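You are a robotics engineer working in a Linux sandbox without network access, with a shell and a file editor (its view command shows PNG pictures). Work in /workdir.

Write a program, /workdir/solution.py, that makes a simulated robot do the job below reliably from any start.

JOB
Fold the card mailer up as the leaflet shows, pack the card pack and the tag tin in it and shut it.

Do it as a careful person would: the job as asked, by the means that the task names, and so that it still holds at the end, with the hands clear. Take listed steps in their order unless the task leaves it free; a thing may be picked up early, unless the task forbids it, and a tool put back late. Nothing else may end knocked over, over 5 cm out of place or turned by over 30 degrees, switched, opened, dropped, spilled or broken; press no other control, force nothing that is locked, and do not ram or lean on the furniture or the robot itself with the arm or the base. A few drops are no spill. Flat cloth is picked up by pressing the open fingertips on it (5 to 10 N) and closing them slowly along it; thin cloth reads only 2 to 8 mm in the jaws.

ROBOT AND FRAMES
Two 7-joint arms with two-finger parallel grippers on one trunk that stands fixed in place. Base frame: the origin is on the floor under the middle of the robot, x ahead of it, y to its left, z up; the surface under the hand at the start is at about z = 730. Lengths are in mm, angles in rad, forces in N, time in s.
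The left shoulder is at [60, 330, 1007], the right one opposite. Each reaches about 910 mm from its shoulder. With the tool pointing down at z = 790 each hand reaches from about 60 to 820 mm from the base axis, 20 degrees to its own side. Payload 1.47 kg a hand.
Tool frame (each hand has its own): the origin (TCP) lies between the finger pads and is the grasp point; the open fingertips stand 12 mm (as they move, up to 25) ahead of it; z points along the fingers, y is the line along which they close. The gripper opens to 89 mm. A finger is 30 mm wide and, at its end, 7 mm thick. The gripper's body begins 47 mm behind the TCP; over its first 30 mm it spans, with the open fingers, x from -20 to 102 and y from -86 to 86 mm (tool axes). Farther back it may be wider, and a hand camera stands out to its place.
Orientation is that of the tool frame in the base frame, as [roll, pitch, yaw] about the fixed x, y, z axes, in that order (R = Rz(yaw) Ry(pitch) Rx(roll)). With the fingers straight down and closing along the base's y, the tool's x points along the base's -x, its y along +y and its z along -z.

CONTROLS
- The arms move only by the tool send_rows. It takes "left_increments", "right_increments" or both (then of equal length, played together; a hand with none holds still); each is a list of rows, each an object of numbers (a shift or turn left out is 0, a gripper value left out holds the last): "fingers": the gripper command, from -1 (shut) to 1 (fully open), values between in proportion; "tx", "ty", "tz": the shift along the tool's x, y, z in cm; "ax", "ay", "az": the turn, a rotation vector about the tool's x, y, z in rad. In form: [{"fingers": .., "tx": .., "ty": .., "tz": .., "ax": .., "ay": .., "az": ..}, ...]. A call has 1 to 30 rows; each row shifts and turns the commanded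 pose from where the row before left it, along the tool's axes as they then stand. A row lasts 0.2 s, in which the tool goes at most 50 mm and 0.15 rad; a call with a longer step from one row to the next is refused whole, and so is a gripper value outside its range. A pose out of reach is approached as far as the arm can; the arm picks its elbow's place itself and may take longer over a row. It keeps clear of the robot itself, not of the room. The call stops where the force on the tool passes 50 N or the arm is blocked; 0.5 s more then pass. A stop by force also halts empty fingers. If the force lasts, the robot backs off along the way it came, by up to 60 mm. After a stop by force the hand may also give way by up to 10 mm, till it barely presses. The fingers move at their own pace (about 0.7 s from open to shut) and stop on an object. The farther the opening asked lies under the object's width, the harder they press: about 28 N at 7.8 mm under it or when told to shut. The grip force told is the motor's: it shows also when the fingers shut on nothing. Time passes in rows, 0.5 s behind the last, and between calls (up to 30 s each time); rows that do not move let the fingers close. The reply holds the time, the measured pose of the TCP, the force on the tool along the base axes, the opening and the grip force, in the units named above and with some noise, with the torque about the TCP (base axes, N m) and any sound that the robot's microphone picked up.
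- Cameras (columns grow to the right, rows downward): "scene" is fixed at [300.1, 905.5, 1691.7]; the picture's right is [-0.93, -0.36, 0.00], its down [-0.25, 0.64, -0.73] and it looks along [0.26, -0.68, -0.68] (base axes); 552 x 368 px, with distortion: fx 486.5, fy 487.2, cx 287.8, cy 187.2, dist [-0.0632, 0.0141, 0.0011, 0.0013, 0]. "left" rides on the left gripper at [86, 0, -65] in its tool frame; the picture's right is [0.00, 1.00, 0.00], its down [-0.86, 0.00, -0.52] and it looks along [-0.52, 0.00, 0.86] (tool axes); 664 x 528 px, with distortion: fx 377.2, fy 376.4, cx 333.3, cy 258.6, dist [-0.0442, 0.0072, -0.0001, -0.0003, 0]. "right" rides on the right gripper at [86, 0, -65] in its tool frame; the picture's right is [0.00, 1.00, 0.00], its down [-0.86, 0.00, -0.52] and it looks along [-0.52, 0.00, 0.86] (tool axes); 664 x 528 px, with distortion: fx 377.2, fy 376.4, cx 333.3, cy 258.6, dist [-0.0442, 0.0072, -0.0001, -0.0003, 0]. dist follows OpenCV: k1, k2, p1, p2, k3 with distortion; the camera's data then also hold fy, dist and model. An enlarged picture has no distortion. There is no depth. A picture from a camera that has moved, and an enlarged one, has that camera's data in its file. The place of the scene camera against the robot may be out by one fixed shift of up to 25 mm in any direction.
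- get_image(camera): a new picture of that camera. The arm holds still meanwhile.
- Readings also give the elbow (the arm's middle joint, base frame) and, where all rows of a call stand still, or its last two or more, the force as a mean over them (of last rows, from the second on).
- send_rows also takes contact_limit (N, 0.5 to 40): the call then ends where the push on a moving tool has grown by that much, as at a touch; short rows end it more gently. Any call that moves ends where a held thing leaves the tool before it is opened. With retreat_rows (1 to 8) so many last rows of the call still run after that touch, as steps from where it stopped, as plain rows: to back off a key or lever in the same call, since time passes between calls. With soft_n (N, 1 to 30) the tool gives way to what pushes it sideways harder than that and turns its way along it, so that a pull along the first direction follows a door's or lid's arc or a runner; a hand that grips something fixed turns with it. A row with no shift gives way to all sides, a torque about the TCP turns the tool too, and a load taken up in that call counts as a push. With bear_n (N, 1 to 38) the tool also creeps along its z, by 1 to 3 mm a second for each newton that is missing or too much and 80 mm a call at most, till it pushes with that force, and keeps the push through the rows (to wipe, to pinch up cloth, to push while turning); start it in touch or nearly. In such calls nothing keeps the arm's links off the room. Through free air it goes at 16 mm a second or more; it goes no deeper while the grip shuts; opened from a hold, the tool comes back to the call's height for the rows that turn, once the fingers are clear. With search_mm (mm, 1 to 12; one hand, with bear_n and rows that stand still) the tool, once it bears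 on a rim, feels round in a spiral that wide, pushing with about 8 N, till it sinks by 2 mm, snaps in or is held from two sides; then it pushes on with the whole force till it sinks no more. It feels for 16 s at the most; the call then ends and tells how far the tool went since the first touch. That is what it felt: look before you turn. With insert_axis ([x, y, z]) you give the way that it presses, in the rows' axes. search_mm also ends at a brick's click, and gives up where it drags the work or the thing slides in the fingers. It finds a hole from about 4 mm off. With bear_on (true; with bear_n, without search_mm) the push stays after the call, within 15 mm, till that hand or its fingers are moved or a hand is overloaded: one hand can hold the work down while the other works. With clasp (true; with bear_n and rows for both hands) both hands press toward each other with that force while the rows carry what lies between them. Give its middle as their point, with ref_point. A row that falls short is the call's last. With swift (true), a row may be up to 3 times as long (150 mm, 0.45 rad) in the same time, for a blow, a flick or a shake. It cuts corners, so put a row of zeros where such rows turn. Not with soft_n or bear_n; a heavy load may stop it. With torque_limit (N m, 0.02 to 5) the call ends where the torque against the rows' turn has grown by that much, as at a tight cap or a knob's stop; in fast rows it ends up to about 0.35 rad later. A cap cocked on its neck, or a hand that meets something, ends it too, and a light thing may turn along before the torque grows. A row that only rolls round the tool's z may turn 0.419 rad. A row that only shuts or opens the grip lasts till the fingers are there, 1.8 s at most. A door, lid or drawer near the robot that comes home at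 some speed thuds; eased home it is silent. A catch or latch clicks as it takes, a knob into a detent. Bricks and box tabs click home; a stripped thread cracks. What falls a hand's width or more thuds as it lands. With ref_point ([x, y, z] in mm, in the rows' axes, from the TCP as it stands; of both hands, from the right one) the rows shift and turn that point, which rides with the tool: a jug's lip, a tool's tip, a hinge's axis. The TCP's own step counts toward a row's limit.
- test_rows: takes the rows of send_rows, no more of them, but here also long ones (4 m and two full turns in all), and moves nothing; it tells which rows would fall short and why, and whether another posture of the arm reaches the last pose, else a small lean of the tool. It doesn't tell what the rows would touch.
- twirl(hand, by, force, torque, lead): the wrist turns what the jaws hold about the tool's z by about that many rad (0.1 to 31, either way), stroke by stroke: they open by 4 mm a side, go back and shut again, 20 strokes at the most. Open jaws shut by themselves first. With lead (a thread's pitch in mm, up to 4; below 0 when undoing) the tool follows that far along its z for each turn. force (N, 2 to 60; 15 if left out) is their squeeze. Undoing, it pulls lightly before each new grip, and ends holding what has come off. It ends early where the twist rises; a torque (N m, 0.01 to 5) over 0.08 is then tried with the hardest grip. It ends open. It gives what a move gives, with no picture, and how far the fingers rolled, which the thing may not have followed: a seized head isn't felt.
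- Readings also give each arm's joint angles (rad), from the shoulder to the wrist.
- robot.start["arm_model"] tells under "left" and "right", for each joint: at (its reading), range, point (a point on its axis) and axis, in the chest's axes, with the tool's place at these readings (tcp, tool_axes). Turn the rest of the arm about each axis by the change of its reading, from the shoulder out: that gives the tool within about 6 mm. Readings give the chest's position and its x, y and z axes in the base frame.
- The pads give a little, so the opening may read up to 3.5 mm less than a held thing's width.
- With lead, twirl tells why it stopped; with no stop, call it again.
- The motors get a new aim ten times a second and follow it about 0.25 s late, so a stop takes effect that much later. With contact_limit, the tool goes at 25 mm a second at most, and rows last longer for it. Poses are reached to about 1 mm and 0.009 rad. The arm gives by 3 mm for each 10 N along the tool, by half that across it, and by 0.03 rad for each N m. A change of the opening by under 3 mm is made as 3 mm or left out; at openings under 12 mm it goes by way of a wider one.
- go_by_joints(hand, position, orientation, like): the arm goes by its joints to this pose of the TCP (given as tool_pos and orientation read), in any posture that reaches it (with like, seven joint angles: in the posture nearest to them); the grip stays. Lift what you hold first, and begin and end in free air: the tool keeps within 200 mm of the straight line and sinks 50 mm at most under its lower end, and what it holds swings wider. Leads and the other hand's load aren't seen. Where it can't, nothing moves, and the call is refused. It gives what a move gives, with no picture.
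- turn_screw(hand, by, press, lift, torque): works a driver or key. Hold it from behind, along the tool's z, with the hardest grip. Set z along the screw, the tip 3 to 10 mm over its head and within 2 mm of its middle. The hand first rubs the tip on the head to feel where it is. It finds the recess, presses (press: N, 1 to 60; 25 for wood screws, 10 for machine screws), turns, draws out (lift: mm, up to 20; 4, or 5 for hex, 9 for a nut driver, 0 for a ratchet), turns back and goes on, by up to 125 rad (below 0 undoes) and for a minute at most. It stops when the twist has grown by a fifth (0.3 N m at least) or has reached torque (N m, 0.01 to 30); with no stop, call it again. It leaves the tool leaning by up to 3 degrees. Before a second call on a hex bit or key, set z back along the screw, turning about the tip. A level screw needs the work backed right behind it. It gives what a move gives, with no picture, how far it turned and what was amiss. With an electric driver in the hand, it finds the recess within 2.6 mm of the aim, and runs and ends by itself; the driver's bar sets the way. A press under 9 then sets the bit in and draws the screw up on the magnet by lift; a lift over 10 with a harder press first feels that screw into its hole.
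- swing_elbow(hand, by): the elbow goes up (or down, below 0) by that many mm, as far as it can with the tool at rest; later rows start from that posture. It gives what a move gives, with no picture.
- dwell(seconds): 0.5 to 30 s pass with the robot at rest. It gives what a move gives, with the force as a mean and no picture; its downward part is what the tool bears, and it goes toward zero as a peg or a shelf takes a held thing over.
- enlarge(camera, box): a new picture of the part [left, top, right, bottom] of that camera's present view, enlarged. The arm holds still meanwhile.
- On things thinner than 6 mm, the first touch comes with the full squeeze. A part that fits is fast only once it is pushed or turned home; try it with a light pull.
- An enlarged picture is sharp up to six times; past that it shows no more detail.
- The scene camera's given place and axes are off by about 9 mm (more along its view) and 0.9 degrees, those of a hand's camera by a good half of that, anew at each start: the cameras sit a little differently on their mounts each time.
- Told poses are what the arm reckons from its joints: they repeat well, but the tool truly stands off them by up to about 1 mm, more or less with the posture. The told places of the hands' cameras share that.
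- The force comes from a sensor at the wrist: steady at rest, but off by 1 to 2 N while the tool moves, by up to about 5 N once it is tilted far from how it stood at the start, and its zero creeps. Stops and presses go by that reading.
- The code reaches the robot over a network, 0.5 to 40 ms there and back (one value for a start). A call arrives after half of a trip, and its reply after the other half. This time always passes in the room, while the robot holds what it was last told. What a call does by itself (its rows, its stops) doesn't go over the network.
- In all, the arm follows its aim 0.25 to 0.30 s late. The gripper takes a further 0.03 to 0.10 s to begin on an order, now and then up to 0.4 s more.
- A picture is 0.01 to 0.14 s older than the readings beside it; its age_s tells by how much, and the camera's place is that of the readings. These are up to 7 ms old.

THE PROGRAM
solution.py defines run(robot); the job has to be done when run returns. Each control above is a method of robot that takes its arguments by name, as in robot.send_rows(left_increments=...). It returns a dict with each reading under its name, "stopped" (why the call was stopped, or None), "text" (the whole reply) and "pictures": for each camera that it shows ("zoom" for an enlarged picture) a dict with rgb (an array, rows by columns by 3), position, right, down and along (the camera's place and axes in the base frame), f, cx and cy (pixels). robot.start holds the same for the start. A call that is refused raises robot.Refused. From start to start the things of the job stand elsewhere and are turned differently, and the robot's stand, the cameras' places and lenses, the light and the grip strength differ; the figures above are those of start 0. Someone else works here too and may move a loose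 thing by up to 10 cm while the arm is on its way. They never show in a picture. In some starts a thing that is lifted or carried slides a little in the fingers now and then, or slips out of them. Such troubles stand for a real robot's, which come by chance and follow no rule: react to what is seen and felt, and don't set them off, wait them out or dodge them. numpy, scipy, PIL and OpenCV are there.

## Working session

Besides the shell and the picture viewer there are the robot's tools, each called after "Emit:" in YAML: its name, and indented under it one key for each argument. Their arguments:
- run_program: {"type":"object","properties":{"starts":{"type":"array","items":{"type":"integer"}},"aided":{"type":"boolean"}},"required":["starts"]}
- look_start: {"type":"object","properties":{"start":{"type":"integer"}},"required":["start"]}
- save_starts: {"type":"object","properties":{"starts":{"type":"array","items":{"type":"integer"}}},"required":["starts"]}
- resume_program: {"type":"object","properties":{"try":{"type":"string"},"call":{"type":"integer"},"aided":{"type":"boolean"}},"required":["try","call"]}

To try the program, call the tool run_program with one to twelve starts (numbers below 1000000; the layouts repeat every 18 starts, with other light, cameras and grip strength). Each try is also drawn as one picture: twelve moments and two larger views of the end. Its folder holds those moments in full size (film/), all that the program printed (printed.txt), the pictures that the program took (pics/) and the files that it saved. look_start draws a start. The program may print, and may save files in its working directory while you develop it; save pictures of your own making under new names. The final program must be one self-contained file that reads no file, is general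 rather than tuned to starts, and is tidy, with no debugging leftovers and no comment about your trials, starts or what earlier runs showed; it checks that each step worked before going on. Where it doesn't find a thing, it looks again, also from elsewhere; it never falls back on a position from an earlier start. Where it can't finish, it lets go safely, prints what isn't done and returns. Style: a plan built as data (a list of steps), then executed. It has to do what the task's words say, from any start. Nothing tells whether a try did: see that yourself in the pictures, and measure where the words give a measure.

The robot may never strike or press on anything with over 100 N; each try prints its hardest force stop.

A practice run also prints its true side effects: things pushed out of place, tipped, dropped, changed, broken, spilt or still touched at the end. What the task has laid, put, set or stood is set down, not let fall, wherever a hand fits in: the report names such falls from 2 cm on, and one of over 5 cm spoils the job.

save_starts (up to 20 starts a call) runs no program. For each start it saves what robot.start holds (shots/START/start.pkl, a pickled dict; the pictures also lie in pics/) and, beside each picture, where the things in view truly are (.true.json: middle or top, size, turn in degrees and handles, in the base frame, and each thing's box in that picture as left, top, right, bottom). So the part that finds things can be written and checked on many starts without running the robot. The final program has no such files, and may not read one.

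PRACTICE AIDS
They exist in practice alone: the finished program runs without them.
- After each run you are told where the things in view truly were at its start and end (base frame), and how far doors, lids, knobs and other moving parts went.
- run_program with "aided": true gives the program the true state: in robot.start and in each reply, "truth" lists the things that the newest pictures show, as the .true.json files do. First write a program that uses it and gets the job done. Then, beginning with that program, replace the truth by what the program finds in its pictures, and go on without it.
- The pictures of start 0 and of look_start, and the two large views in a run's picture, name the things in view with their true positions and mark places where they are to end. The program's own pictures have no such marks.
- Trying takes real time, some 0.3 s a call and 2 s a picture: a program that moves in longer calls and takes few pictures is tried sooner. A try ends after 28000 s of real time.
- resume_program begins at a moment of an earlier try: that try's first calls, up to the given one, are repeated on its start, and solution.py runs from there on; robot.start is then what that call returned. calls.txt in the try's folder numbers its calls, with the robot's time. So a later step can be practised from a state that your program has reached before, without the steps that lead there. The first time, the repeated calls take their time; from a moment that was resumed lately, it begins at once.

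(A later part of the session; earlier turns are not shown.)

Emit:
run_program:
  starts: [108,111,113,115,117,119,120,121,122,123,124,125]

```text
start 108: the program ran to its end; ended at 805 s after 468 calls; force stops 0; side effects: none; picture: runs/043_start108/film.png
truly, at the start (base frame, mm): card mailer middle [582.0, 71.0, 731.0], turned -57.0 degrees; card pack middle [573.0, 359.0, 739.0], turned 0.0 degrees; card mailer inside top [585.0, 73.0, 733.0], turned -57.0 degrees; tag tin middle [617.0, -325.0, 739.0], turned -72.0 degrees; card mailer left inner wall middle [469.0, 241.0, 731.0], turned to 0.0 degrees (shut 90.0, open 0.0); card mailer left wall top middle [488.0, 213.0, 731.0], turned to 0.0 degrees (shut 90.0, open 0.0); card mailer left outer wall middle [508.0, 183.0, 731.0], turned to 0.0 degrees (shut 90.0, open 0.0); card mailer left back ear middle [588.0, 228.0, 731.0], turned to 0.0 degrees (shut 90.0, open 0.0); card mailer left front ear middle [435.0, 127.0, 731.0], turned to -0.0 degrees (shut 90.0, open 0.0); card mailer right front ear middle [575.0, -86.0, 731.0], turned to -0.0 degrees (shut 90.0, open 0.0); card mailer front wall middle [504.0, 20.0, 731.0], turned to 0.0 degrees (shut 90.0, open 0.0); card mailer left lid wing middle [673.0, 269.0, 731.0], turned to 0.0 degrees (shut 90.0, open 0.0); card mailer back wall middle [660.0, 122.0, 731.0], turned to -0.0 degrees (shut 90.0, open 0.0); card mailer right outer wall middle [656.0, -42.0, 731.0], turned to 0.0 degrees (shut 90.0, open 0.0); card mailer right wall top middle [675.0, -71.0, 731.0], turned to 0.0 degrees (shut 90.0, open 0.0); card mailer right inner wall middle [694.0, -100.0, 731.0], turned to 0.0 degrees (shut 90.0, open 0.0)
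truly, at the end (base frame, mm): card mailer left wall top middle [480.0, 133.0, 794.0], turned to 93.1 degrees (shut 90.0, open 0.0); card mailer right wall top middle [490.0, -67.0, 795.0], turned to 82.0 degrees (shut 90.0, open 0.0); card mailer left front ear middle [445.0, 131.0, 762.0], turned to 89.5 degrees (shut 90.0, open 0.0); card mailer right front ear middle [456.0, -69.0, 762.0], turned to 89.5 degrees (shut 90.0, open 0.0); card mailer left lid wing middle [480.0, 125.0, 769.0], turned to 89.0 degrees (shut 90.0, open 0.0); card mailer left outer wall middle [479.0, 136.0, 763.0], turned to 89.6 degrees (shut 90.0, open 0.0); card mailer right lid wing middle [490.0, -58.0, 769.0], turned to 92.5 degrees (shut 90.0, open 0.0); card mailer left inner wall middle [480.0, 129.0, 763.0], turned to 86.3 degrees (shut 90.0, open 0.0); card mailer right inner wall middle [490.0, -63.0, 764.0], turned to 97.3 degrees (shut 90.0, open 0.0); card mailer right outer wall middle [490.0, -70.0, 763.0], turned to 89.6 degrees (shut 90.0, open 0.0); card mailer lid middle [485.0, 33.0, 792.0], turned to 91.0 degrees (shut 90.0, open 0.0); card mailer front wall middle [423.0, 30.0, 763.0], turned to 89.2 degrees (shut 90.0, open 0.0); card mailer tuck flap middle [426.0, 30.0, 762.0], turned to 88.6 degrees (shut 90.0, open 0.0); card mailer back wall middle [546.0, 36.0, 763.0], turned to 91.2 degrees (shut 90.0, open 0.0)
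truly, parts that move: card mailer left inner wall turns from 90 (shut) to 0 (open) degrees: 0 at the start, 0 to 108.6 on the way, 86.3 at the end; card mailer left wall top turns from 90 (shut) to 0 (open) degrees: 0 at the start, -0.8 to 99.5 on the way, 93.1 at the end; card mailer left outer wall turns from 90 (shut) to 0 (open) degrees: 0 at the start, -2.2 to 90.4 on the way, 89.6 at the end; card mailer left back ear turns from 90 (shut) to 0 (open) degrees: 0 at the start, -78.8 to 172 on the way, 89.6 at the end; card mailer left front ear turns from 90 (shut) to 0 (open) degrees: -0 at the start, -28.6 to 172 on the way, 89.5 at the end; card mailer right front ear turns from 90 (shut) to 0 (open) degrees: -0 at the start, -28.6 to 172 on the way, 89.5 at the end; card mailer front wall turns from 90 (shut) to 0 (open) degrees: 0 at the start, -4.4 to 148.9 on the way, 89.2 at the end; card mailer left lid wing turns from 90 (shut) to 0 (open) degrees: 0 at the start, -12.6 to 165.6 on the way, 89 at the end
The mailer is folded, packed and shut.

start 111: the program ran to its end; ended at 812 s after 484 calls; force stops 0; side effects: none; picture: runs/043_start111/film.png
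truly, at the start (base frame, mm): card mailer middle [460.0, 53.0, 731.0], turned -94.0 degrees; card pack middle [536.0, 424.0, 739.0], turned -73.0 degrees; card mailer inside top [464.0, 53.0, 733.0], turned -94.0 degrees; tag tin middle [560.0, -211.0, 739.0], turned -87.0 degrees; card mailer right inner wall middle [444.0, -151.0, 731.0], turned to 0.0 degrees (shut 90.0, open 0.0); card mailer right wall top middle [447.0, -117.0, 731.0], turned to 0.0 degrees (shut 90.0, open 0.0); card mailer right outer wall middle [449.0, -82.0, 731.0], turned to 0.0 degrees (shut 90.0, open 0.0); card mailer right front ear middle [359.0, -67.0, 731.0], turned to -0.0 degrees (shut 90.0, open 0.0); card mailer right back ear middle [541.0, -81.0, 731.0], turned to 0.0 degrees (shut 90.0, open 0.0); card mailer left inner wall middle [475.0, 256.0, 731.0], turned to 0.0 degrees (shut 90.0, open 0.0); card mailer left wall top middle [473.0, 222.0, 731.0], turned to 0.0 degrees (shut 90.0, open 0.0); card mailer left front ear middle [378.0, 187.0, 731.0], turned to -0.0 degrees (shut 90.0, open 0.0); card mailer left outer wall middle [470.0, 187.0, 731.0], turned to 0.0 degrees (shut 90.0, open 0.0); card mailer right lid wing middle [636.0, -76.0, 731.0], turned to 0.0 degrees (shut 90.0, open 0.0); card mailer front wall middle [367.0, 60.0, 731.0], turned to 0.0 degrees (shut 90.0, open 0.0); card mailer left back ear middle [561.0, 173.0, 731.0], turned to 0.0 degrees (shut 90.0, open 0.0)
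truly, at the end (base frame, mm): card mailer left wall top middle [423.0, 165.0, 795.0], turned to 82.2 degrees (shut 90.0, open 0.0); card mailer right wall top middle [433.0, -35.0, 795.0], turned to 82.8 degrees (shut 90.0, open 0.0); card mailer left front ear middle [389.0, 163.0, 762.0], turned to 89.5 degrees (shut 90.0, open 0.0); card mailer right front ear middle [399.0, -37.0, 762.0], turned to 89.5 degrees (shut 90.0, open 0.0); card mailer left lid wing middle [424.0, 155.0, 769.0], turned to 93.4 degrees (shut 90.0, open 0.0); card mailer left outer wall middle [423.0, 168.0, 763.0], turned to 89.6 degrees (shut 90.0, open 0.0); card mailer left inner wall middle [424.0, 161.0, 764.0], turned to 97.1 degrees (shut 90.0, open 0.0); card mailer right lid wing middle [433.0, -27.0, 769.0], turned to 89.1 degrees (shut 90.0, open 0.0); card mailer right outer wall middle [433.0, -38.0, 763.0], turned to 89.6 degrees (shut 90.0, open 0.0); card mailer right inner wall middle [433.0, -31.0, 764.0], turned to 96.5 degrees (shut 90.0, open 0.0); card mailer lid middle [429.0, 65.0, 792.0], turned to 91.0 degrees (shut 90.0, open 0.0); card mailer front wall middle [366.0, 62.0, 763.0], turned to 89.2 degrees (shut 90.0, open 0.0); card mailer tuck flap middle [369.0, 62.0, 762.0], turned to 88.6 degrees (shut 90.0, open 0.0); card mailer back wall middle [489.0, 68.0, 763.0], turned to 91.2 degrees (shut 90.0, open 0.0)
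truly, parts that move: card mailer right inner wall turns from 90 (shut) to 0 (open) degrees: 0 at the start, -0.1 to 109.8 on the way, 96.5 at the end; card mailer right wall top turns from 90 (shut) to 0 (open) degrees: 0 at the start, -0.8 to 97.7 on the way, 82.8 at the end; card mailer right outer wall turns from 90 (shut) to 0 (open) degrees: 0 at the start, 0 to 90.4 on the way, 89.6 at the end; card mailer right front ear turns from 90 (shut) to 0 (open) degrees: -0 at the start, -26.1 to 172 on the way, 89.5 at the end; card mailer right back ear turns from 90 (shut) to 0 (open) degrees: 0 at the start, -78.8 to 172 on the way, 89.6 at the end; card mailer left inner wall turns from 90 (shut) to 0 (open) degrees: 0 at the start, 0 to 108.4 on the way, 97.1 at the end; card mailer left wall top turns from 90 (shut) to 0 (open) degrees: 0 at the start, -0.8 to 99.3 on the way, 82.2 at the end; card mailer left front ear turns from 90 (shut) to 0 (open) degrees: -0 at the start, -26.1 to 172 on the way, 89.5 at the end
The mailer is folded, packed and shut.

start 113: the program ran to its end; ended at 824 s after 462 calls; force stops 0; side effects: none; picture: runs/043_start113/film.png
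truly, at the start (base frame, mm): card mailer middle [555.0, -3.0, 731.0], turned -101.0 degrees; card pack middle [596.0, 290.0, 739.0], turned 56.0 degrees; card mailer inside top [559.0, -4.0, 733.0], turned -101.0 degrees; tag tin middle [633.0, -329.0, 739.0], turned -86.0 degrees; card mailer left front ear middle [489.0, 139.0, 731.0], turned to -0.0 degrees (shut 90.0, open 0.0); card mailer left inner wall middle [594.0, 198.0, 731.0], turned to 0.0 degrees (shut 90.0, open 0.0); card mailer left wall top middle [587.0, 164.0, 731.0], turned to 0.0 degrees (shut 90.0, open 0.0); card mailer left outer wall middle [580.0, 130.0, 731.0], turned to 0.0 degrees (shut 90.0, open 0.0); card mailer front wall middle [464.0, 15.0, 731.0], turned to 0.0 degrees (shut 90.0, open 0.0); card mailer left back ear middle [669.0, 105.0, 731.0], turned to 0.0 degrees (shut 90.0, open 0.0); leaf pane middle [596.0, 459.0, 739.0], turned 0.0 degrees
truly, at the end (base frame, mm): card mailer right wall top middle [476.0, -94.0, 795.0], turned to 81.8 degrees (shut 90.0, open 0.0); card mailer left wall top middle [478.0, 106.0, 795.0], turned to 82.0 degrees (shut 90.0, open 0.0); card mailer right front ear middle [442.0, -94.0, 762.0], turned to 89.5 degrees (shut 90.0, open 0.0); card mailer left front ear middle [444.0, 107.0, 762.0], turned to 89.5 degrees (shut 90.0, open 0.0); card mailer right lid wing middle [477.0, -86.0, 769.0], turned to 89.1 degrees (shut 90.0, open 0.0); card mailer left lid wing middle [479.0, 99.0, 769.0], turned to 89.1 degrees (shut 90.0, open 0.0); card mailer right outer wall middle [476.0, -97.0, 763.0], turned to 89.6 degrees (shut 90.0, open 0.0); card mailer right inner wall middle [476.0, -90.0, 764.0], turned to 97.5 degrees (shut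 90.0, open 0.0); card mailer left outer wall middle [478.0, 110.0, 763.0], turned to 89.6 degrees (shut 90.0, open 0.0); card mailer left inner wall middle [478.0, 103.0, 764.0], turned to 97.3 degrees (shut 90.0, open 0.0); card mailer lid middle [478.0, 6.0, 792.0], turned to 91.0 degrees (shut 90.0, open 0.0); card mailer front wall middle [415.0, 7.0, 763.0], turned to 89.2 degrees (shut 90.0, open 0.0); card mailer tuck flap middle [418.0, 7.0, 762.0], turned to 88.6 degrees (shut 90.0, open 0.0); card mailer back wall middle [538.0, 6.0, 763.0], turned to 91.2 degrees (shut 90.0, open 0.0)
truly, parts that move: card mailer left front ear turns from 90 (shut) to 0 (open) degrees: -0 at the start, -24.3 to 172 on the way, 89.5 at the end; card mailer left inner wall turns from 90 (shut) to 0 (open) degrees: 0 at the start, 0 to 110.3 on the way, 97.3 at the end; card mailer left wall top turns from 90 (shut) to 0 (open) degrees: 0 at the start, -0.8 to 99.4 on the way, 82 at the end; card mailer left outer wall turns from 90 (shut) to 0 (open) degrees: 0 at the start, -0.6 to 90.4 on the way, 89.6 at the end; card mailer front wall turns from 90 (shut) to 0 (open) degrees: 0 at the start, -3.8 to 147.4 on the way, 89.2 at the end; card mailer left back ear turns from 90 (shut) to 0 (open) degrees: 0 at the start, -78.8 to 172 on the way, 89.6 at the end; card mailer right front ear turns from 90 (shut) to 0 (open) degrees: -0 at the start, -24.3 to 172 on the way, 89.5 at the end; card mailer right inner wall turns from 90 (shut) to 0 (open) degrees: 0 at the start, -0.1 to 109.5 on the way, 97.5 at the end
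The mailer is folded, packed and shut.

start 115: the program ran to its end; ended at 877 s after 489 calls; force stops 0; side effects: none; picture: runs/043_start115/film.png
truly, at the start (base frame, mm): card mailer middle [446.0, 112.0, 731.0], turned -118.0 degrees; card pack middle [486.0, 425.0, 739.0], turned -139.0 degrees; card mailer inside top [449.0, 110.0, 733.0], turned -118.0 degrees; tag tin middle [549.0, -181.0, 739.0], turned -90.0 degrees; card mailer right back ear middle [466.0, -44.0, 731.0], turned to 0.0 degrees (shut 90.0, open 0.0); card mailer right outer wall middle [382.0, -7.0, 731.0], turned to 0.0 degrees (shut 90.0, open 0.0); card mailer right wall top middle [365.0, -38.0, 731.0], turned to 0.0 degrees (shut 90.0, open 0.0); card mailer right lid wing middle [554.0, -78.0, 731.0], turned to 0.0 degrees (shut 90.0, open 0.0); card mailer right inner wall middle [349.0, -68.0, 731.0], turned to 0.0 degrees (shut 90.0, open 0.0); card mailer back wall middle [528.0, 67.0, 731.0], turned to -0.0 degrees (shut 90.0, open 0.0); card mailer lid middle [608.0, 24.0, 731.0], turned to -0.0 degrees (shut 90.0, open 0.0); card mailer right front ear middle [305.0, 43.0, 731.0], turned to -0.0 degrees (shut 90.0, open 0.0); card mailer left front ear middle [426.0, 267.0, 731.0], turned to -0.0 degrees (shut 90.0, open 0.0); card mailer tuck flap middle [685.0, -18.0, 731.0], turned to -0.0 degrees (shut 90.0, open 0.0); card mailer front wall middle [364.0, 156.0, 731.0], turned to 0.0 degrees (shut 90.0, open 0.0); card mailer left inner wall middle [543.0, 291.0, 731.0], turned to 0.0 degrees (shut 90.0, open 0.0)
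truly, at the end (base frame, mm): card mailer middle [434.0, 97.0, 731.0], turned -87.0 degrees; card pack middle [437.0, 125.0, 742.0], turned 4.0 degrees; card mailer inside top [438.0, 98.0, 733.0], turned -87.0 degrees; tag tin middle [432.0, 55.0, 742.0], turned 74.0 degrees; card mailer tuck flap middle [475.0, 99.0, 933.0], turned to 48.5 degrees (shut 90.0, open 0.0); card mailer left lid wing middle [468.0, 187.0, 855.0], turned to 99.4 degrees (shut 90.0, open 0.0); card mailer right lid wing middle [477.0, 6.0, 855.0], turned to 87.5 degrees (shut 90.0, open 0.0); card mailer left wall top middle [429.0, 197.0, 795.0], turned to 82.9 degrees (shut 90.0, open 0.0); card mailer lid middle [495.0, 101.0, 854.0], turned to -0.2 degrees (shut 90.0, open 0.0); card mailer right wall top middle [439.0, -3.0, 795.0], turned to 82.1 degrees (shut 90.0, open 0.0); card mailer left front ear middle [395.0, 196.0, 762.0], turned to 89.5 degrees (shut 90.0, open 0.0); card mailer left inner wall middle [429.0, 194.0, 764.0], turned to 96.4 degrees (shut 90.0, open 0.0); card mailer left outer wall middle [429.0, 201.0, 763.0], turned to 89.6 degrees (shut 90.0, open 0.0); card mailer right front ear middle [405.0, -4.0, 762.0], turned to 89.5 degrees (shut 90.0, open 0.0); card mailer front wall middle [372.0, 94.0, 763.0], turned to 89.5 degrees (shut 90.0, open 0.0); card mailer right outer wall middle [440.0, -6.0, 763.0], turned to 89.6 degrees (shut 90.0, open 0.0)
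truly, parts that move: card mailer right back ear turns from 90 (shut) to 0 (open) degrees: 0 at the start, -78.8 to 172 on the way, 89.6 at the end; card mailer right outer wall turns from 90 (shut) to 0 (open) degrees: 0 at the start, 0 to 90.4 on the way, 89.6 at the end; card mailer right wall top turns from 90 (shut) to 0 (open) degrees: 0 at the start, -0.7 to 99.4 on the way, 82.1 at the end; card mailer right lid wing turns from 90 (shut) to 0 (open) degrees: 0 at the start, -12.5 to 170.8 on the way, 87.5 at the end; card mailer right inner wall turns from 90 (shut) to 0 (open) degrees: 0 at the start, -0.1 to 109.1 on the way, 97.2 at the end; card mailer back wall turns from 90 (shut) to 0 (open) degrees: -0 at the start, -0.9 to 163.1 on the way, 90.1 at the end; card mailer lid turns from 90 (shut) to 0 (open) degrees: -0 at the start, -1.2 to 2.9 on the way, -0.2 at the end; card mailer right front ear turns from 90 (shut) to 0 (open) degrees: -0 at the start, -33.9 to 172 on the way, 89.5 at the end
Giving up: it failed 4 times. Not done: fold the left wing; shut the lid

start 117: the program ran to its end; ended at 780 s after 460 calls; force stops 0; side effects: none; picture: runs/043_start117/film.png
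truly, at the start (base frame, mm): card mailer middle [544.0, 113.0, 731.0], turned -58.0 degrees; card pack middle [585.0, 414.0, 739.0], turned -159.0 degrees; card mailer inside top [548.0, 116.0, 733.0], turned -58.0 degrees; tag tin middle [632.0, -201.0, 739.0], turned -91.0 degrees; card mailer right front ear middle [534.0, -43.0, 731.0], turned to -0.0 degrees (shut 90.0, open 0.0); card mailer right inner wall middle [653.0, -59.0, 731.0], turned to 0.0 degrees (shut 90.0, open 0.0); card mailer right wall top middle [635.0, -30.0, 731.0], turned to 0.0 degrees (shut 90.0, open 0.0); card mailer right outer wall middle [616.0, -1.0, 731.0], turned to 0.0 degrees (shut 90.0, open 0.0); card mailer front wall middle [466.0, 64.0, 731.0], turned to 0.0 degrees (shut 90.0, open 0.0); card mailer right back ear middle [690.0, 54.0, 731.0], turned to 0.0 degrees (shut 90.0, open 0.0); card mailer back wall middle [623.0, 163.0, 731.0], turned to -0.0 degrees (shut 90.0, open 0.0); card mailer right lid wing middle [763.0, 114.0, 731.0], turned to 0.0 degrees (shut 90.0, open 0.0); card mailer left front ear middle [399.0, 172.0, 731.0], turned to -0.0 degrees (shut 90.0, open 0.0); card mailer left outer wall middle [472.0, 228.0, 731.0], turned to 0.0 degrees (shut 90.0, open 0.0); card mailer lid middle [700.0, 212.0, 731.0], turned to -0.0 degrees (shut 90.0, open 0.0); leaf pane middle [593.0, 642.0, 739.0], turned -94.0 degrees
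truly, at the end (base frame, mm): card mailer left wall top middle [484.0, 173.0, 795.0], turned to 82.7 degrees (shut 90.0, open 0.0); card mailer right wall top middle [494.0, -27.0, 795.0], turned to 82.3 degrees (shut 90.0, open 0.0); card mailer left front ear middle [450.0, 171.0, 762.0], turned to 89.5 degrees (shut 90.0, open 0.0); card mailer left lid wing middle [485.0, 165.0, 769.0], turned to 91.0 degrees (shut 90.0, open 0.0); card mailer right front ear middle [459.0, -29.0, 762.0], turned to 89.5 degrees (shut 90.0, open 0.0); card mailer left inner wall middle [484.0, 169.0, 764.0], turned to 96.6 degrees (shut 90.0, open 0.0); card mailer left outer wall middle [484.0, 176.0, 763.0], turned to 89.6 degrees (shut 90.0, open 0.0); card mailer right lid wing middle [493.0, -19.0, 769.0], turned to 89.1 degrees (shut 90.0, open 0.0); card mailer lid middle [489.0, 73.0, 792.0], turned to 91.1 degrees (shut 90.0, open 0.0); card mailer right outer wall middle [494.0, -30.0, 763.0], turned to 89.6 degrees (shut 90.0, open 0.0); card mailer right inner wall middle [493.0, -23.0, 764.0], turned to 97.0 degrees (shut 90.0, open 0.0); card mailer front wall middle [427.0, 70.0, 763.0], turned to 89.2 degrees (shut 90.0, open 0.0); card mailer tuck flap middle [430.0, 70.0, 762.0], turned to 88.5 degrees (shut 90.0, open 0.0); card mailer back wall middle [550.0, 76.0, 763.0], turned to 91.2 degrees (shut 90.0, open 0.0)
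truly, parts that move: card mailer right front ear turns from 90 (shut) to 0 (open) degrees: -0 at the start, -25.9 to 172 on the way, 89.5 at the end; card mailer right inner wall turns from 90 (shut) to 0 (open) degrees: 0 at the start, -0.1 to 108.4 on the way, 97 at the end; card mailer right wall top turns from 90 (shut) to 0 (open) degrees: 0 at the start, -0.7 to 99.3 on the way, 82.3 at the end; card mailer right outer wall turns from 90 (shut) to 0 (open) degrees: 0 at the start, 0 to 90.4 on the way, 89.6 at the end; card mailer front wall turns from 90 (shut) to 0 (open) degrees: 0 at the start, -3.9 to 148.2 on the way, 89.2 at the end; card mailer right back ear turns from 90 (shut) to 0 (open) degrees: 0 at the start, -78.8 to 172 on the way, 89.6 at the end; card mailer back wall turns from 90 (shut) to 0 (open) degrees: -0 at the start, -0.6 to 163.2 on the way, 91.2 at the end; card mailer right lid wing turns from 90 (shut) to 0 (open) degrees: 0 at the start, -12.5 to 168 on the way, 89.1 at the end
The mailer is folded, packed and shut.

start 119: the program ran to its end; ended at 916 s after 530 calls; force stops 0; side effects: none; picture: runs/043_start119/film.png
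truly, at the start (base frame, mm): card mailer middle [559.0, 27.0, 731.0], turned -119.0 degrees; card pack middle [648.0, 336.0, 739.0], turned 117.0 degrees; card mailer inside top [562.0, 25.0, 733.0], turned -119.0 degrees; tag tin middle [599.0, -310.0, 739.0], turned -108.0 degrees; card mailer right inner wall middle [461.0, -152.0, 731.0], turned to 0.0 degrees (shut 90.0, open 0.0); card mailer right wall top middle [477.0, -122.0, 731.0], turned to 0.0 degrees (shut 90.0, open 0.0); card mailer right outer wall middle [494.0, -91.0, 731.0], turned to 0.0 degrees (shut 90.0, open 0.0); card mailer right front ear middle [417.0, -41.0, 731.0], turned to -0.0 degrees (shut 90.0, open 0.0); card mailer right back ear middle [578.0, -129.0, 731.0], turned to 0.0 degrees (shut 90.0, open 0.0); leaf pane middle [593.0, 592.0, 739.0], turned -94.0 degrees; leaf pane middle [596.0, 509.0, 739.0], turned 0.0 degrees; card mailer right lid wing middle [666.0, -163.0, 731.0], turned to 0.0 degrees (shut 90.0, open 0.0); card mailer front wall middle [477.0, 72.0, 731.0], turned to 0.0 degrees (shut 90.0, open 0.0); card mailer back wall middle [640.0, -18.0, 731.0], turned to -0.0 degrees (shut 90.0, open 0.0); leaf pane middle [695.0, 575.0, 739.0], turned 38.0 degrees
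truly, at the end (base frame, mm): card mailer left wall top middle [465.0, 124.0, 795.0], turned to 83.0 degrees (shut 90.0, open 0.0); card mailer right wall top middle [472.0, -77.0, 795.0], turned to 82.1 degrees (shut 90.0, open 0.0); card mailer left front ear middle [430.0, 122.0, 762.0], turned to 89.5 degrees (shut 90.0, open 0.0); card mailer right front ear middle [437.0, -78.0, 762.0], turned to 89.5 degrees (shut 90.0, open 0.0); card mailer left lid wing middle [465.0, 116.0, 769.0], turned to 89.1 degrees (shut 90.0, open 0.0); card mailer right lid wing middle [472.0, -69.0, 769.0], turned to 89.1 degrees (shut 90.0, open 0.0); card mailer left outer wall middle [464.0, 127.0, 763.0], turned to 89.6 degrees (shut 90.0, open 0.0); card mailer left inner wall middle [465.0, 120.0, 764.0], turned to 96.3 degrees (shut 90.0, open 0.0); card mailer right inner wall middle [472.0, -73.0, 764.0], turned to 97.2 degrees (shut 90.0, open 0.0); card mailer right outer wall middle [472.0, -80.0, 763.0], turned to 89.6 degrees (shut 90.0, open 0.0); card mailer lid middle [469.0, 24.0, 792.0], turned to 91.2 degrees (shut 90.0, open 0.0); card mailer front wall middle [406.0, 21.0, 763.0], turned to 89.3 degrees (shut 90.0, open 0.0); card mailer tuck flap middle [409.0, 21.0, 762.0], turned to 88.4 degrees (shut 90.0, open 0.0); card mailer back wall middle [529.0, 26.0, 763.0], turned to 91.0 degrees (shut 90.0, open 0.0)
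truly, parts that move: card mailer right inner wall turns from 90 (shut) to 0 (open) degrees: 0 at the start, -0.1 to 109.9 on the way, 97.2 at the end; card mailer right wall top turns from 90 (shut) to 0 (open) degrees: 0 at the start, -0.8 to 99.1 on the way, 82.1 at the end; card mailer right outer wall turns from 90 (shut) to 0 (open) degrees: 0 at the start, 0 to 90.4 on the way, 89.6 at the end; card mailer right front ear turns from 90 (shut) to 0 (open) degrees: -0 at the start, -25.5 to 172 on the way, 89.5 at the end; card mailer right back ear turns from 90 (shut) to 0 (open) degrees: 0 at the start, -78.8 to 171.6 on the way, 89.6 at the end; card mailer right lid wing turns from 90 (shut) to 0 (open) degrees: 0 at the start, -12.5 to 170.2 on the way, 89.1 at the end; card mailer front wall turns from 90 (shut) to 0 (open) degrees: 0 at the start, -4.2 to 147.9 on the way, 89.3 at the end; card mailer back wall turns from 90 (shut) to 0 (open) degrees: -0 at the start, -0.8 to 163.1 on the way, 91 at the end
The mailer is folded, packed and shut.

start 120: the program ran to its end; ended at 829 s after 470 calls; force stops 0; side effects: none; picture: runs/043_start120/film.png
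truly, at the start (base frame, mm): card mailer middle [573.0, -30.0, 731.0], turned -81.0 degrees; card pack middle [652.0, 276.0, 739.0], turned 18.0 degrees; card mailer inside top [577.0, -30.0, 733.0], turned -81.0 degrees; tag tin middle [661.0, -371.0, 739.0], turned -88.0 degrees; card mailer right front ear middle [503.0, -170.0, 731.0], turned to -0.0 degrees (shut 90.0, open 0.0); card mailer right inner wall middle [605.0, -232.0, 731.0], turned to 0.0 degrees (shut 90.0, open 0.0); card mailer right wall top middle [600.0, -198.0, 731.0], turned to 0.0 degrees (shut 90.0, open 0.0); card mailer right outer wall middle [594.0, -164.0, 731.0], turned to 0.0 degrees (shut 90.0, open 0.0); leaf pane middle [593.0, 542.0, 739.0], turned -94.0 degrees; card mailer front wall middle [482.0, -45.0, 731.0], turned to 0.0 degrees (shut 90.0, open 0.0); card mailer right back ear middle [684.0, -142.0, 731.0], turned to 0.0 degrees (shut 90.0, open 0.0); leaf pane middle [596.0, 459.0, 739.0], turned 0.0 degrees; leaf frame middle [709.0, 709.0, 736.0], turned -90.0 degrees; large silicone mat middle [710.0, 710.0, 731.0], turned -90.0 degrees; leaf pane middle [695.0, 525.0, 739.0], turned 38.0 degrees; card mailer back wall middle [665.0, -16.0, 731.0], turned to -0.0 degrees (shut 90.0, open 0.0)
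truly, at the end (base frame, mm): card mailer right wall top middle [473.0, -126.0, 795.0], turned to 82.4 degrees (shut 90.0, open 0.0); card mailer left wall top middle [472.0, 74.0, 795.0], turned to 82.5 degrees (shut 90.0, open 0.0); card mailer right front ear middle [438.0, -126.0, 762.0], turned to 89.5 degrees (shut 90.0, open 0.0); card mailer left front ear middle [437.0, 74.0, 762.0], turned to 89.5 degrees (shut 90.0, open 0.0); card mailer right lid wing middle [473.0, -118.0, 769.0], turned to 90.6 degrees (shut 90.0, open 0.0); card mailer right inner wall middle [473.0, -122.0, 764.0], turned to 96.9 degrees (shut 90.0, open 0.0); card mailer right outer wall middle [473.0, -129.0, 763.0], turned to 89.6 degrees (shut 90.0, open 0.0); card mailer left lid wing middle [472.0, 67.0, 769.0], turned to 89.1 degrees (shut 90.0, open 0.0); card mailer lid middle [473.0, -26.0, 792.0], turned to 91.1 degrees (shut 90.0, open 0.0); card mailer left outer wall middle [472.0, 78.0, 763.0], turned to 89.6 degrees (shut 90.0, open 0.0); card mailer left inner wall middle [472.0, 71.0, 764.0], turned to 96.8 degrees (shut 90.0, open 0.0); card mailer front wall middle [410.0, -26.0, 763.0], turned to 89.3 degrees (shut 90.0, open 0.0); card mailer tuck flap middle [413.0, -26.0, 762.0], turned to 88.5 degrees (shut 90.0, open 0.0); card mailer back wall middle [533.0, -25.0, 763.0], turned to 91.1 degrees (shut 90.0, open 0.0)
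truly, parts that move: card mailer right front ear turns from 90 (shut) to 0 (open) degrees: -0 at the start, -26.7 to 172 on the way, 89.5 at the end; card mailer right inner wall turns from 90 (shut) to 0 (open) degrees: 0 at the start, -0.1 to 102.5 on the way, 96.9 at the end; card mailer right wall top turns from 90 (shut) to 0 (open) degrees: 0 at the start, -0.7 to 99.5 on the way, 82.4 at the end; card mailer right outer wall turns from 90 (shut) to 0 (open) degrees: 0 at the start, 0 to 90.4 on the way, 89.6 at the end; card mailer front wall turns from 90 (shut) to 0 (open) degrees: 0 at the start, -4.1 to 148 on the way, 89.3 at the end; card mailer right back ear turns from 90 (shut) to 0 (open) degrees: 0 at the start, -78.8 to 171.5 on the way, 89.6 at the end; card mailer back wall turns from 90 (shut) to 0 (open) degrees: -0 at the start, -0.7 to 163.2 on the way, 91.1 at the end; card mailer left front ear turns from 90 (shut) to 0 (open) degrees: -0 at the start, -26.7 to 172 on the way, 89.5 at the end
The mailer is folded, packed and shut.

start 121: the program ran to its end; ended at 255 s after 152 calls; force stops 0; side effects: none; picture: runs/043_start121/film.png
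truly, at the start (base frame, mm): card mailer middle [449.0, 48.0, 731.0], turned -62.0 degrees; card pack middle [517.0, 356.0, 739.0], turned -13.0 degrees; card mailer inside top [453.0, 50.0, 733.0], turned -62.0 degrees; tag tin middle [513.0, -232.0, 739.0], turned -79.0 degrees; card mailer right front ear middle [429.0, -107.0, 731.0], turned to -0.0 degrees (shut 90.0, open 0.0); card mailer right wall top middle [530.0, -101.0, 731.0], turned to 0.0 degrees (shut 90.0, open 0.0); card mailer right outer wall middle [513.0, -71.0, 731.0], turned to 0.0 degrees (shut 90.0, open 0.0); card mailer right inner wall middle [546.0, -132.0, 731.0], turned to 0.0 degrees (shut 90.0, open 0.0); card mailer left inner wall middle [353.0, 229.0, 731.0], turned to 0.0 degrees (shut 90.0, open 0.0); card mailer left wall top middle [369.0, 198.0, 731.0], turned to 0.0 degrees (shut 90.0, open 0.0); card mailer front wall middle [368.0, 5.0, 731.0], turned to 0.0 degrees (shut 90.0, open 0.0); card mailer left outer wall middle [386.0, 168.0, 731.0], turned to 0.0 degrees (shut 90.0, open 0.0); card mailer left back ear middle [470.0, 204.0, 731.0], turned to 0.0 degrees (shut 90.0, open 0.0); card mailer right back ear middle [590.0, -21.0, 731.0], turned to 0.0 degrees (shut 90.0, open 0.0); card mailer left front ear middle [309.0, 118.0, 731.0], turned to -0.0 degrees (shut 90.0, open 0.0); card mailer left lid wing middle [559.0, 238.0, 731.0], turned to 0.0 degrees (shut 90.0, open 0.0)
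truly, at the end (base frame, mm): card mailer middle [343.0, 75.0, 731.0], turned -89.0 degrees; card pack middle [517.0, 356.0, 739.0], turned -13.0 degrees; card mailer inside top [347.0, 76.0, 733.0], turned -89.0 degrees; tag tin middle [513.0, -232.0, 739.0], turned -79.0 degrees; card mailer left lid wing middle [478.0, 193.0, 830.0], turned to 0.0 degrees (shut 90.0, open 0.0); card mailer right lid wing middle [479.0, -38.0, 831.0], turned to 5.2 degrees (shut 90.0, open 0.0); card mailer tuck flap middle [533.0, 78.0, 898.0], turned to -0.0 degrees (shut 90.0, open 0.0); card mailer lid middle [479.0, 77.0, 829.0], turned to -0.7 degrees (shut 90.0, open 0.0); card mailer left back ear middle [421.0, 204.0, 756.0], turned to 0.0 degrees (shut 90.0, open 0.0); card mailer left outer wall middle [341.0, 210.0, 732.0], turned to 0.0 degrees (shut 90.0, open 0.0); card mailer right wall top middle [345.0, -94.0, 732.0], turned to 0.6 degrees (shut 90.0, open 0.0); card mailer left front ear middle [249.0, 202.0, 733.0], turned to 1.2 degrees (shut 90.0, open 0.0); card mailer right back ear middle [424.0, -51.0, 756.0], turned to 0.0 degrees (shut 90.0, open 0.0); card mailer right outer wall middle [344.0, -60.0, 732.0], turned to 0.0 degrees (shut 90.0, open 0.0); card mailer left wall top middle [340.0, 245.0, 732.0], turned to 0.3 degrees (shut 90.0, open 0.0); card mailer right front ear middle [252.0, -53.0, 732.0], turned to 0.1 degrees (shut 90.0, open 0.0)
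truly, parts that move: card mailer right front ear turns from 90 (shut) to 0 (open) degrees: -0 at the start, -0 to 0.1 on the way, 0.1 at the end; card mailer right wall top turns from 90 (shut) to 0 (open) degrees: 0 at the start, 0 to 0.7 on the way, 0.6 at the end; card mailer right outer wall turns from 90 (shut) to 0 (open) degrees: 0 at the start, 0 to 0.1 on the way, 0 at the end; card mailer right inner wall turns from 90 (shut) to 0 (open) degrees: 0 at the start, 0 to 0 on the way, -0 at the end; card mailer left inner wall turns from 90 (shut) to 0 (open) degrees: 0 at the start, 0 to 0 on the way, -0 at the end; card mailer left wall top turns from 90 (shut) to 0 (open) degrees: 0 at the start, 0 to 0.4 on the way, 0.3 at the end; card mailer front wall turns from 90 (shut) to 0 (open) degrees: 0 at the start, -3.9 to 1.3 on the way, 1.1 at the end; card mailer left outer wall turns from 90 (shut) to 0 (open) degrees: 0 at the start, -0.1 to 0.3 on the way, 0 at the end
lift the front wall: the right hand was stopped (out of reach)
lift the front wall: the right hand was stopped (out of reach)
lift the front wall: the right hand was stopped (out of reach)
lift the front wall: the right hand was stopped (out of reach)
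Giving up: it failed 4 times. Not done: lift the front wall; stand the back wall up; stand the front wall up; fold the right back ear in; fold the right front ear in; fold the left back ear in; fold the left front ear in; raise the right side and roll it over the ears; raise the left side and roll it over the ears; pack the card pack; pack the tag tin; fold the tuck flap; fold the right wing; fold the left wing; shut the lid

start 122: the program ran to its end; ended at 795 s after 467 calls; force stops 0; side effects: none; picture: runs/043_start122/film.png
truly, at the start (base frame, mm): card mailer middle [578.0, 150.0, 731.0], turned -58.0 degrees; card pack middle [586.0, 396.0, 739.0], turned -93.0 degrees; card mailer inside top [582.0, 152.0, 733.0], turned -58.0 degrees; tag tin middle [619.0, -247.0, 739.0], turned -65.0 degrees; card mailer left wall top middle [488.0, 294.0, 731.0], turned to 0.0 degrees (shut 90.0, open 0.0); card mailer left inner wall middle [469.0, 323.0, 731.0], turned to 0.0 degrees (shut 90.0, open 0.0); card mailer left outer wall middle [506.0, 265.0, 731.0], turned to 0.0 degrees (shut 90.0, open 0.0); card mailer left front ear middle [433.0, 209.0, 731.0], turned to -0.0 degrees (shut 90.0, open 0.0); card mailer left back ear middle [588.0, 307.0, 731.0], turned to 0.0 degrees (shut 90.0, open 0.0); card mailer right front ear middle [568.0, -6.0, 731.0], turned to -0.0 degrees (shut 90.0, open 0.0); card mailer front wall middle [500.0, 101.0, 731.0], turned to 0.0 degrees (shut 90.0, open 0.0); card mailer back wall middle [657.0, 200.0, 731.0], turned to -0.0 degrees (shut 90.0, open 0.0); card mailer left lid wing middle [674.0, 347.0, 731.0], turned to 0.0 degrees (shut 90.0, open 0.0); card mailer right outer wall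 middle [650.0, 36.0, 731.0], turned to 0.0 degrees (shut 90.0, open 0.0); card mailer right wall top middle [669.0, 7.0, 731.0], turned to 0.0 degrees (shut 90.0, open 0.0); card mailer right inner wall middle [687.0, -22.0, 731.0], turned to 0.0 degrees (shut 90.0, open 0.0)
truly, at the end (base frame, mm): card mailer right wall top middle [473.0, -80.0, 795.0], turned to 82.1 degrees (shut 90.0, open 0.0); card mailer left wall top middle [482.0, 120.0, 795.0], turned to 82.1 degrees (shut 90.0, open 0.0); card mailer right front ear middle [438.0, -78.0, 762.0], turned to 89.6 degrees (shut 90.0, open 0.0); card mailer left front ear middle [447.0, 122.0, 762.0], turned to 89.5 degrees (shut 90.0, open 0.0); card mailer right lid wing middle [473.0, -72.0, 769.0], turned to 89.1 degrees (shut 90.0, open 0.0); card mailer right outer wall middle [473.0, -83.0, 763.0], turned to 89.6 degrees (shut 90.0, open 0.0); card mailer right inner wall middle [473.0, -76.0, 764.0], turned to 97.2 degrees (shut 90.0, open 0.0); card mailer left lid wing middle [481.0, 111.0, 769.0], turned to 91.7 degrees (shut 90.0, open 0.0); card mailer left inner wall middle [481.0, 116.0, 764.0], turned to 97.2 degrees (shut 90.0, open 0.0); card mailer left outer wall middle [482.0, 123.0, 763.0], turned to 89.6 degrees (shut 90.0, open 0.0); card mailer lid middle [477.0, 20.0, 792.0], turned to 91.0 degrees (shut 90.0, open 0.0); card mailer front wall middle [415.0, 23.0, 763.0], turned to 89.2 degrees (shut 90.0, open 0.0); card mailer tuck flap middle [418.0, 23.0, 762.0], turned to 88.5 degrees (shut 90.0, open 0.0); card mailer back wall middle [538.0, 17.0, 763.0], turned to 91.2 degrees (shut 90.0, open 0.0)
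truly, parts that move: card mailer left wall top turns from 90 (shut) to 0 (open) degrees: 0 at the start, -0.9 to 99.6 on the way, 82.1 at the end; card mailer left inner wall turns from 90 (shut) to 0 (open) degrees: 0 at the start, 0 to 109.1 on the way, 97.2 at the end; card mailer left outer wall turns from 90 (shut) to 0 (open) degrees: 0 at the start, -1.6 to 90.4 on the way, 89.6 at the end; card mailer left front ear turns from 90 (shut) to 0 (open) degrees: -0 at the start, -20.7 to 172 on the way, 89.5 at the end; card mailer left back ear turns from 90 (shut) to 0 (open) degrees: 0 at the start, -78.5 to 171.5 on the way, 89.6 at the end; card mailer right front ear turns from 90 (shut) to 0 (open) degrees: -0 at the start, -20.7 to 171.8 on the way, 89.6 at the end; card mailer front wall turns from 90 (shut) to 0 (open) degrees: 0 at the start, -4.3 to 145.8 on the way, 89.2 at the end; card mailer back wall turns from 90 (shut) to 0 (open) degrees: -0 at the start, -0.8 to 163 on the way, 91.2 at the end
The mailer is folded, packed and shut.

start 123: the program ran to its end; ended at 793 s after 467 calls; force stops 0; side effects: none; picture: runs/043_start123/film.png
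truly, at the start (base frame, mm): card mailer middle [555.0, 54.0, 731.0], turned -58.0 degrees; card pack middle [637.0, 398.0, 739.0], turned -82.0 degrees; card mailer inside top [559.0, 56.0, 733.0], turned -58.0 degrees; tag tin middle [627.0, -274.0, 739.0], turned -80.0 degrees; card mailer left inner wall middle [448.0, 227.0, 731.0], turned to 0.0 degrees (shut 90.0, open 0.0); card mailer left wall top middle [466.0, 198.0, 731.0], turned to 0.0 degrees (shut 90.0, open 0.0); card mailer left outer wall middle [484.0, 168.0, 731.0], turned to 0.0 degrees (shut 90.0, open 0.0); card mailer left back ear middle [566.0, 210.0, 731.0], turned to 0.0 degrees (shut 90.0, open 0.0); card mailer right front ear middle [545.0, -103.0, 731.0], turned to -0.0 degrees (shut 90.0, open 0.0); card mailer left front ear middle [410.0, 113.0, 731.0], turned to -0.0 degrees (shut 90.0, open 0.0); card mailer front wall middle [477.0, 5.0, 731.0], turned to 0.0 degrees (shut 90.0, open 0.0); card mailer left lid wing middle [652.0, 250.0, 731.0], turned to 0.0 degrees (shut 90.0, open 0.0); card mailer right outer wall middle [627.0, -61.0, 731.0], turned to 0.0 degrees (shut 90.0, open 0.0); card mailer right wall top middle [645.0, -90.0, 731.0], turned to 0.0 degrees (shut 90.0, open 0.0); card mailer back wall middle [635.0, 103.0, 731.0], turned to -0.0 degrees (shut 90.0, open 0.0); card mailer right inner wall middle [663.0, -119.0, 731.0], turned to 0.0 degrees (shut 90.0, open 0.0)
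truly, at the end (base frame, mm): card mailer left wall top middle [473.0, 126.0, 795.0], turned to 83.3 degrees (shut 90.0, open 0.0); card mailer right wall top middle [476.0, -75.0, 795.0], turned to 82.7 degrees (shut 90.0, open 0.0); card mailer right front ear middle [441.0, -75.0, 762.0], turned to 89.5 degrees (shut 90.0, open 0.0); card mailer left front ear middle [439.0, 125.0, 762.0], turned to 89.5 degrees (shut 90.0, open 0.0); card mailer left lid wing middle [474.0, 118.0, 769.0], turned to 89.1 degrees (shut 90.0, open 0.0); card mailer right lid wing middle [476.0, -67.0, 769.0], turned to 89.1 degrees (shut 90.0, open 0.0); card mailer left outer wall middle [473.0, 129.0, 763.0], turned to 89.6 degrees (shut 90.0, open 0.0); card mailer left inner wall middle [473.0, 122.0, 764.0], turned to 96.0 degrees (shut 90.0, open 0.0); card mailer right outer wall middle [476.0, -78.0, 763.0], turned to 89.6 degrees (shut 90.0, open 0.0); card mailer right inner wall middle [476.0, -71.0, 764.0], turned to 96.6 degrees (shut 90.0, open 0.0); card mailer lid middle [475.0, 26.0, 792.0], turned to 91.2 degrees (shut 90.0, open 0.0); card mailer front wall middle [413.0, 25.0, 763.0], turned to 89.3 degrees (shut 90.0, open 0.0); card mailer tuck flap middle [416.0, 25.0, 762.0], turned to 88.4 degrees (shut 90.0, open 0.0); card mailer back wall middle [535.0, 26.0, 763.0], turned to 91.0 degrees (shut 90.0, open 0.0)
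truly, parts that move: card mailer left inner wall turns from 90 (shut) to 0 (open) degrees: 0 at the start, 0 to 108.9 on the way, 96 at the end; card mailer left wall top turns from 90 (shut) to 0 (open) degrees: 0 at the start, -0.8 to 99.1 on the way, 83.3 at the end; card mailer left outer wall turns from 90 (shut) to 0 (open) degrees: 0 at the start, -0.4 to 90.4 on the way, 89.6 at the end; card mailer left back ear turns from 90 (shut) to 0 (open) degrees: 0 at the start, -78.8 to 170.6 on the way, 89.6 at the end; card mailer right front ear turns from 90 (shut) to 0 (open) degrees: -0 at the start, -21.8 to 172 on the way, 89.5 at the end; card mailer left front ear turns from 90 (shut) to 0 (open) degrees: -0 at the start, -21.8 to 172 on the way, 89.5 at the end; card mailer front wall turns from 90 (shut) to 0 (open) degrees: 0 at the start, -4.1 to 146.3 on the way, 89.3 at the end; card mailer left lid wing turns from 90 (shut) to 0 (open) degrees: 0 at the start, -12.7 to 169.7 on the way, 89.1 at the end
The mailer is folded, packed and shut.

start 124: the program ran to its end; ended at 804 s after 460 calls; force stops 0; side effects: none; picture: runs/043_start124/film.png
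truly, at the start (base frame, mm): card mailer middle [482.0, 66.0, 731.0], turned -96.0 degrees; card pack middle [598.0, 388.0, 739.0], turned -116.0 degrees; card mailer inside top [486.0, 66.0, 733.0], turned -96.0 degrees; tag tin middle [616.0, -249.0, 739.0], turned -62.0 degrees; card mailer left front ear middle [403.0, 202.0, 731.0], turned to -0.0 degrees (shut 90.0, open 0.0); card mailer left outer wall middle [495.0, 200.0, 731.0], turned to 0.0 degrees (shut 90.0, open 0.0); card mailer left wall top middle [499.0, 235.0, 731.0], turned to 0.0 degrees (shut 90.0, open 0.0); card mailer left inner wall middle [502.0, 269.0, 731.0], turned to 0.0 degrees (shut 90.0, open 0.0); card mailer front wall middle [390.0, 75.0, 731.0], turned to 0.0 degrees (shut 90.0, open 0.0); card mailer left back ear middle [586.0, 184.0, 731.0], turned to 0.0 degrees (shut 90.0, open 0.0); card mailer back wall middle [575.0, 57.0, 731.0], turned to -0.0 degrees (shut 90.0, open 0.0); card mailer right front ear middle [379.0, -52.0, 731.0], turned to -0.0 degrees (shut 90.0, open 0.0); card mailer left lid wing middle [678.0, 163.0, 731.0], turned to 0.0 degrees (shut 90.0, open 0.0); card mailer right outer wall middle [469.0, -68.0, 731.0], turned to 0.0 degrees (shut 90.0, open 0.0); card mailer lid middle [666.0, 48.0, 731.0], turned to -0.0 degrees (shut 90.0, open 0.0); card mailer right back ear middle [561.0, -70.0, 731.0], turned to 0.0 degrees (shut 90.0, open 0.0)
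truly, at the end (base frame, mm): card mailer right wall top middle [422.0, -75.0, 795.0], turned to 82.3 degrees (shut 90.0, open 0.0); card mailer left wall top middle [421.0, 126.0, 795.0], turned to 83.6 degrees (shut 90.0, open 0.0); card mailer right front ear middle [387.0, -75.0, 762.0], turned to 89.5 degrees (shut 90.0, open 0.0); card mailer left front ear middle [386.0, 125.0, 762.0], turned to 89.5 degrees (shut 90.0, open 0.0); card mailer right lid wing middle [422.0, -66.0, 769.0], turned to 90.3 degrees (shut 90.0, open 0.0); card mailer left lid wing middle [421.0, 118.0, 769.0], turned to 89.1 degrees (shut 90.0, open 0.0); card mailer right outer wall middle [422.0, -78.0, 763.0], turned to 89.6 degrees (shut 90.0, open 0.0); card mailer right inner wall middle [422.0, -71.0, 764.0], turned to 97.0 degrees (shut 90.0, open 0.0); card mailer left outer wall middle [421.0, 129.0, 763.0], turned to 89.6 degrees (shut 90.0, open 0.0); card mailer left inner wall middle [421.0, 122.0, 764.0], turned to 95.7 degrees (shut 90.0, open 0.0); card mailer lid middle [421.0, 25.0, 792.0], turned to 91.0 degrees (shut 90.0, open 0.0); card mailer front wall middle [359.0, 25.0, 763.0], turned to 89.2 degrees (shut 90.0, open 0.0); card mailer tuck flap middle [362.0, 25.0, 762.0], turned to 88.6 degrees (shut 90.0, open 0.0); card mailer back wall middle [482.0, 26.0, 763.0], turned to 91.2 degrees (shut 90.0, open 0.0)
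truly, parts that move: card mailer left front ear turns from 90 (shut) to 0 (open) degrees: -0 at the start, -23.1 to 172 on the way, 89.5 at the end; card mailer left outer wall turns from 90 (shut) to 0 (open) degrees: 0 at the start, -1.1 to 90.4 on the way, 89.6 at the end; card mailer left wall top turns from 90 (shut) to 0 (open) degrees: 0 at the start, -0.8 to 99.5 on the way, 83.6 at the end; card mailer left inner wall turns from 90 (shut) to 0 (open) degrees: 0 at the start, 0 to 109.2 on the way, 95.7 at the end; card mailer front wall turns from 90 (shut) to 0 (open) degrees: 0 at the start, -3.9 to 146.9 on the way, 89.2 at the end; card mailer left back ear turns from 90 (shut) to 0 (open) degrees: 0 at the start, -77.8 to 170.6 on the way, 89.6 at the end; card mailer back wall turns from 90 (shut) to 0 (open) degrees: -0 at the start, -0.6 to 162.8 on the way, 91.2 at the end; card mailer right front ear turns from 90 (shut) to 0 (open) degrees: -0 at the start, -23.1 to 172 on the way, 89.5 at the end
The mailer is folded, packed and shut.

start 125: the program ran to its end; ended at 822 s after 466 calls; force stops 0; side effects: none; picture: runs/043_start125/film.png
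truly, at the start (base frame, mm): card mailer middle [483.0, 50.0, 731.0], turned -108.0 degrees; card pack middle [532.0, 350.0, 739.0], turned -105.0 degrees; card mailer inside top [487.0, 49.0, 733.0], turned -108.0 degrees; tag tin middle [583.0, -319.0, 739.0], turned -68.0 degrees; card mailer left front ear middle [434.0, 199.0, 731.0], turned to -0.0 degrees (shut 90.0, open 0.0); card mailer right back ear middle [532.0, -99.0, 731.0], turned to 0.0 degrees (shut 90.0, open 0.0); card mailer left inner wall middle [545.0, 245.0, 731.0], turned to 0.0 degrees (shut 90.0, open 0.0); card mailer left wall top middle [534.0, 212.0, 731.0], turned to 0.0 degrees (shut 90.0, open 0.0); card mailer right inner wall middle [421.0, -144.0, 731.0], turned to 0.0 degrees (shut 90.0, open 0.0); card mailer right wall top middle [432.0, -112.0, 731.0], turned to 0.0 degrees (shut 90.0, open 0.0); card mailer left outer wall middle [524.0, 179.0, 731.0], turned to 0.0 degrees (shut 90.0, open 0.0); card mailer right outer wall middle [442.0, -78.0, 731.0], turned to 0.0 degrees (shut 90.0, open 0.0); card mailer right lid wing middle [625.0, -116.0, 731.0], turned to 0.0 degrees (shut 90.0, open 0.0); card mailer back wall middle [572.0, 22.0, 731.0], turned to -0.0 degrees (shut 90.0, open 0.0); card mailer left back ear middle [609.0, 144.0, 731.0], turned to 0.0 degrees (shut 90.0, open 0.0); card mailer right front ear middle [357.0, -43.0, 731.0], turned to -0.0 degrees (shut 90.0, open 0.0)
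truly, at the end (base frame, mm): card mailer left wall top middle [426.0, 124.0, 795.0], turned to 83.3 degrees (shut 90.0, open 0.0); card mailer right wall top middle [432.0, -76.0, 795.0], turned to 82.1 degrees (shut 90.0, open 0.0); card mailer left front ear middle [391.0, 123.0, 762.0], turned to 89.5 degrees (shut 90.0, open 0.0); card mailer right front ear middle [397.0, -77.0, 762.0], turned to 89.5 degrees (shut 90.0, open 0.0); card mailer left lid wing middle [426.0, 116.0, 769.0], turned to 89.4 degrees (shut 90.0, open 0.0); card mailer right lid wing middle [432.0, -68.0, 769.0], turned to 89.1 degrees (shut 90.0, open 0.0); card mailer left outer wall middle [426.0, 128.0, 763.0], turned to 89.6 degrees (shut 90.0, open 0.0); card mailer left inner wall middle [426.0, 120.0, 764.0], turned to 96.0 degrees (shut 90.0, open 0.0); card mailer right inner wall middle [432.0, -72.0, 764.0], turned to 97.2 degrees (shut 90.0, open 0.0); card mailer right outer wall middle [432.0, -79.0, 763.0], turned to 89.6 degrees (shut 90.0, open 0.0); card mailer lid middle [429.0, 24.0, 792.0], turned to 91.0 degrees (shut 90.0, open 0.0); card mailer front wall middle [367.0, 22.0, 763.0], turned to 89.2 degrees (shut 90.0, open 0.0); card mailer tuck flap middle [370.0, 22.0, 762.0], turned to 88.6 degrees (shut 90.0, open 0.0); card mailer back wall middle [490.0, 26.0, 763.0], turned to 91.2 degrees (shut 90.0, open 0.0)
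truly, parts that move: card mailer left front ear turns from 90 (shut) to 0 (open) degrees: -0 at the start, -20.4 to 172 on the way, 89.5 at the end; card mailer right back ear turns from 90 (shut) to 0 (open) degrees: 0 at the start, -78.8 to 172 on the way, 89.6 at the end; card mailer left inner wall turns from 90 (shut) to 0 (open) degrees: 0 at the start, 0 to 109 on the way, 96 at the end; card mailer left wall top turns from 90 (shut) to 0 (open) degrees: 0 at the start, -0.8 to 99.6 on the way, 83.3 at the end; card mailer right inner wall turns from 90 (shut) to 0 (open) degrees: 0 at the start, -0.1 to 109.2 on the way, 97.2 at the end; card mailer right wall top turns from 90 (shut) to 0 (open) degrees: 0 at the start, -0.8 to 98 on the way, 82.1 at the end; card mailer left outer wall turns from 90 (shut) to 0 (open) degrees: 0 at the start, -2.1 to 90.4 on the way, 89.6 at the end; card mailer right outer wall turns from 90 (shut) to 0 (open) degrees: 0 at the start, 0 to 90.4 on the way, 89.6 at the end
pack the card pack: the card pack slipped from the fingers
The mailer is folded, packed and shut.
```

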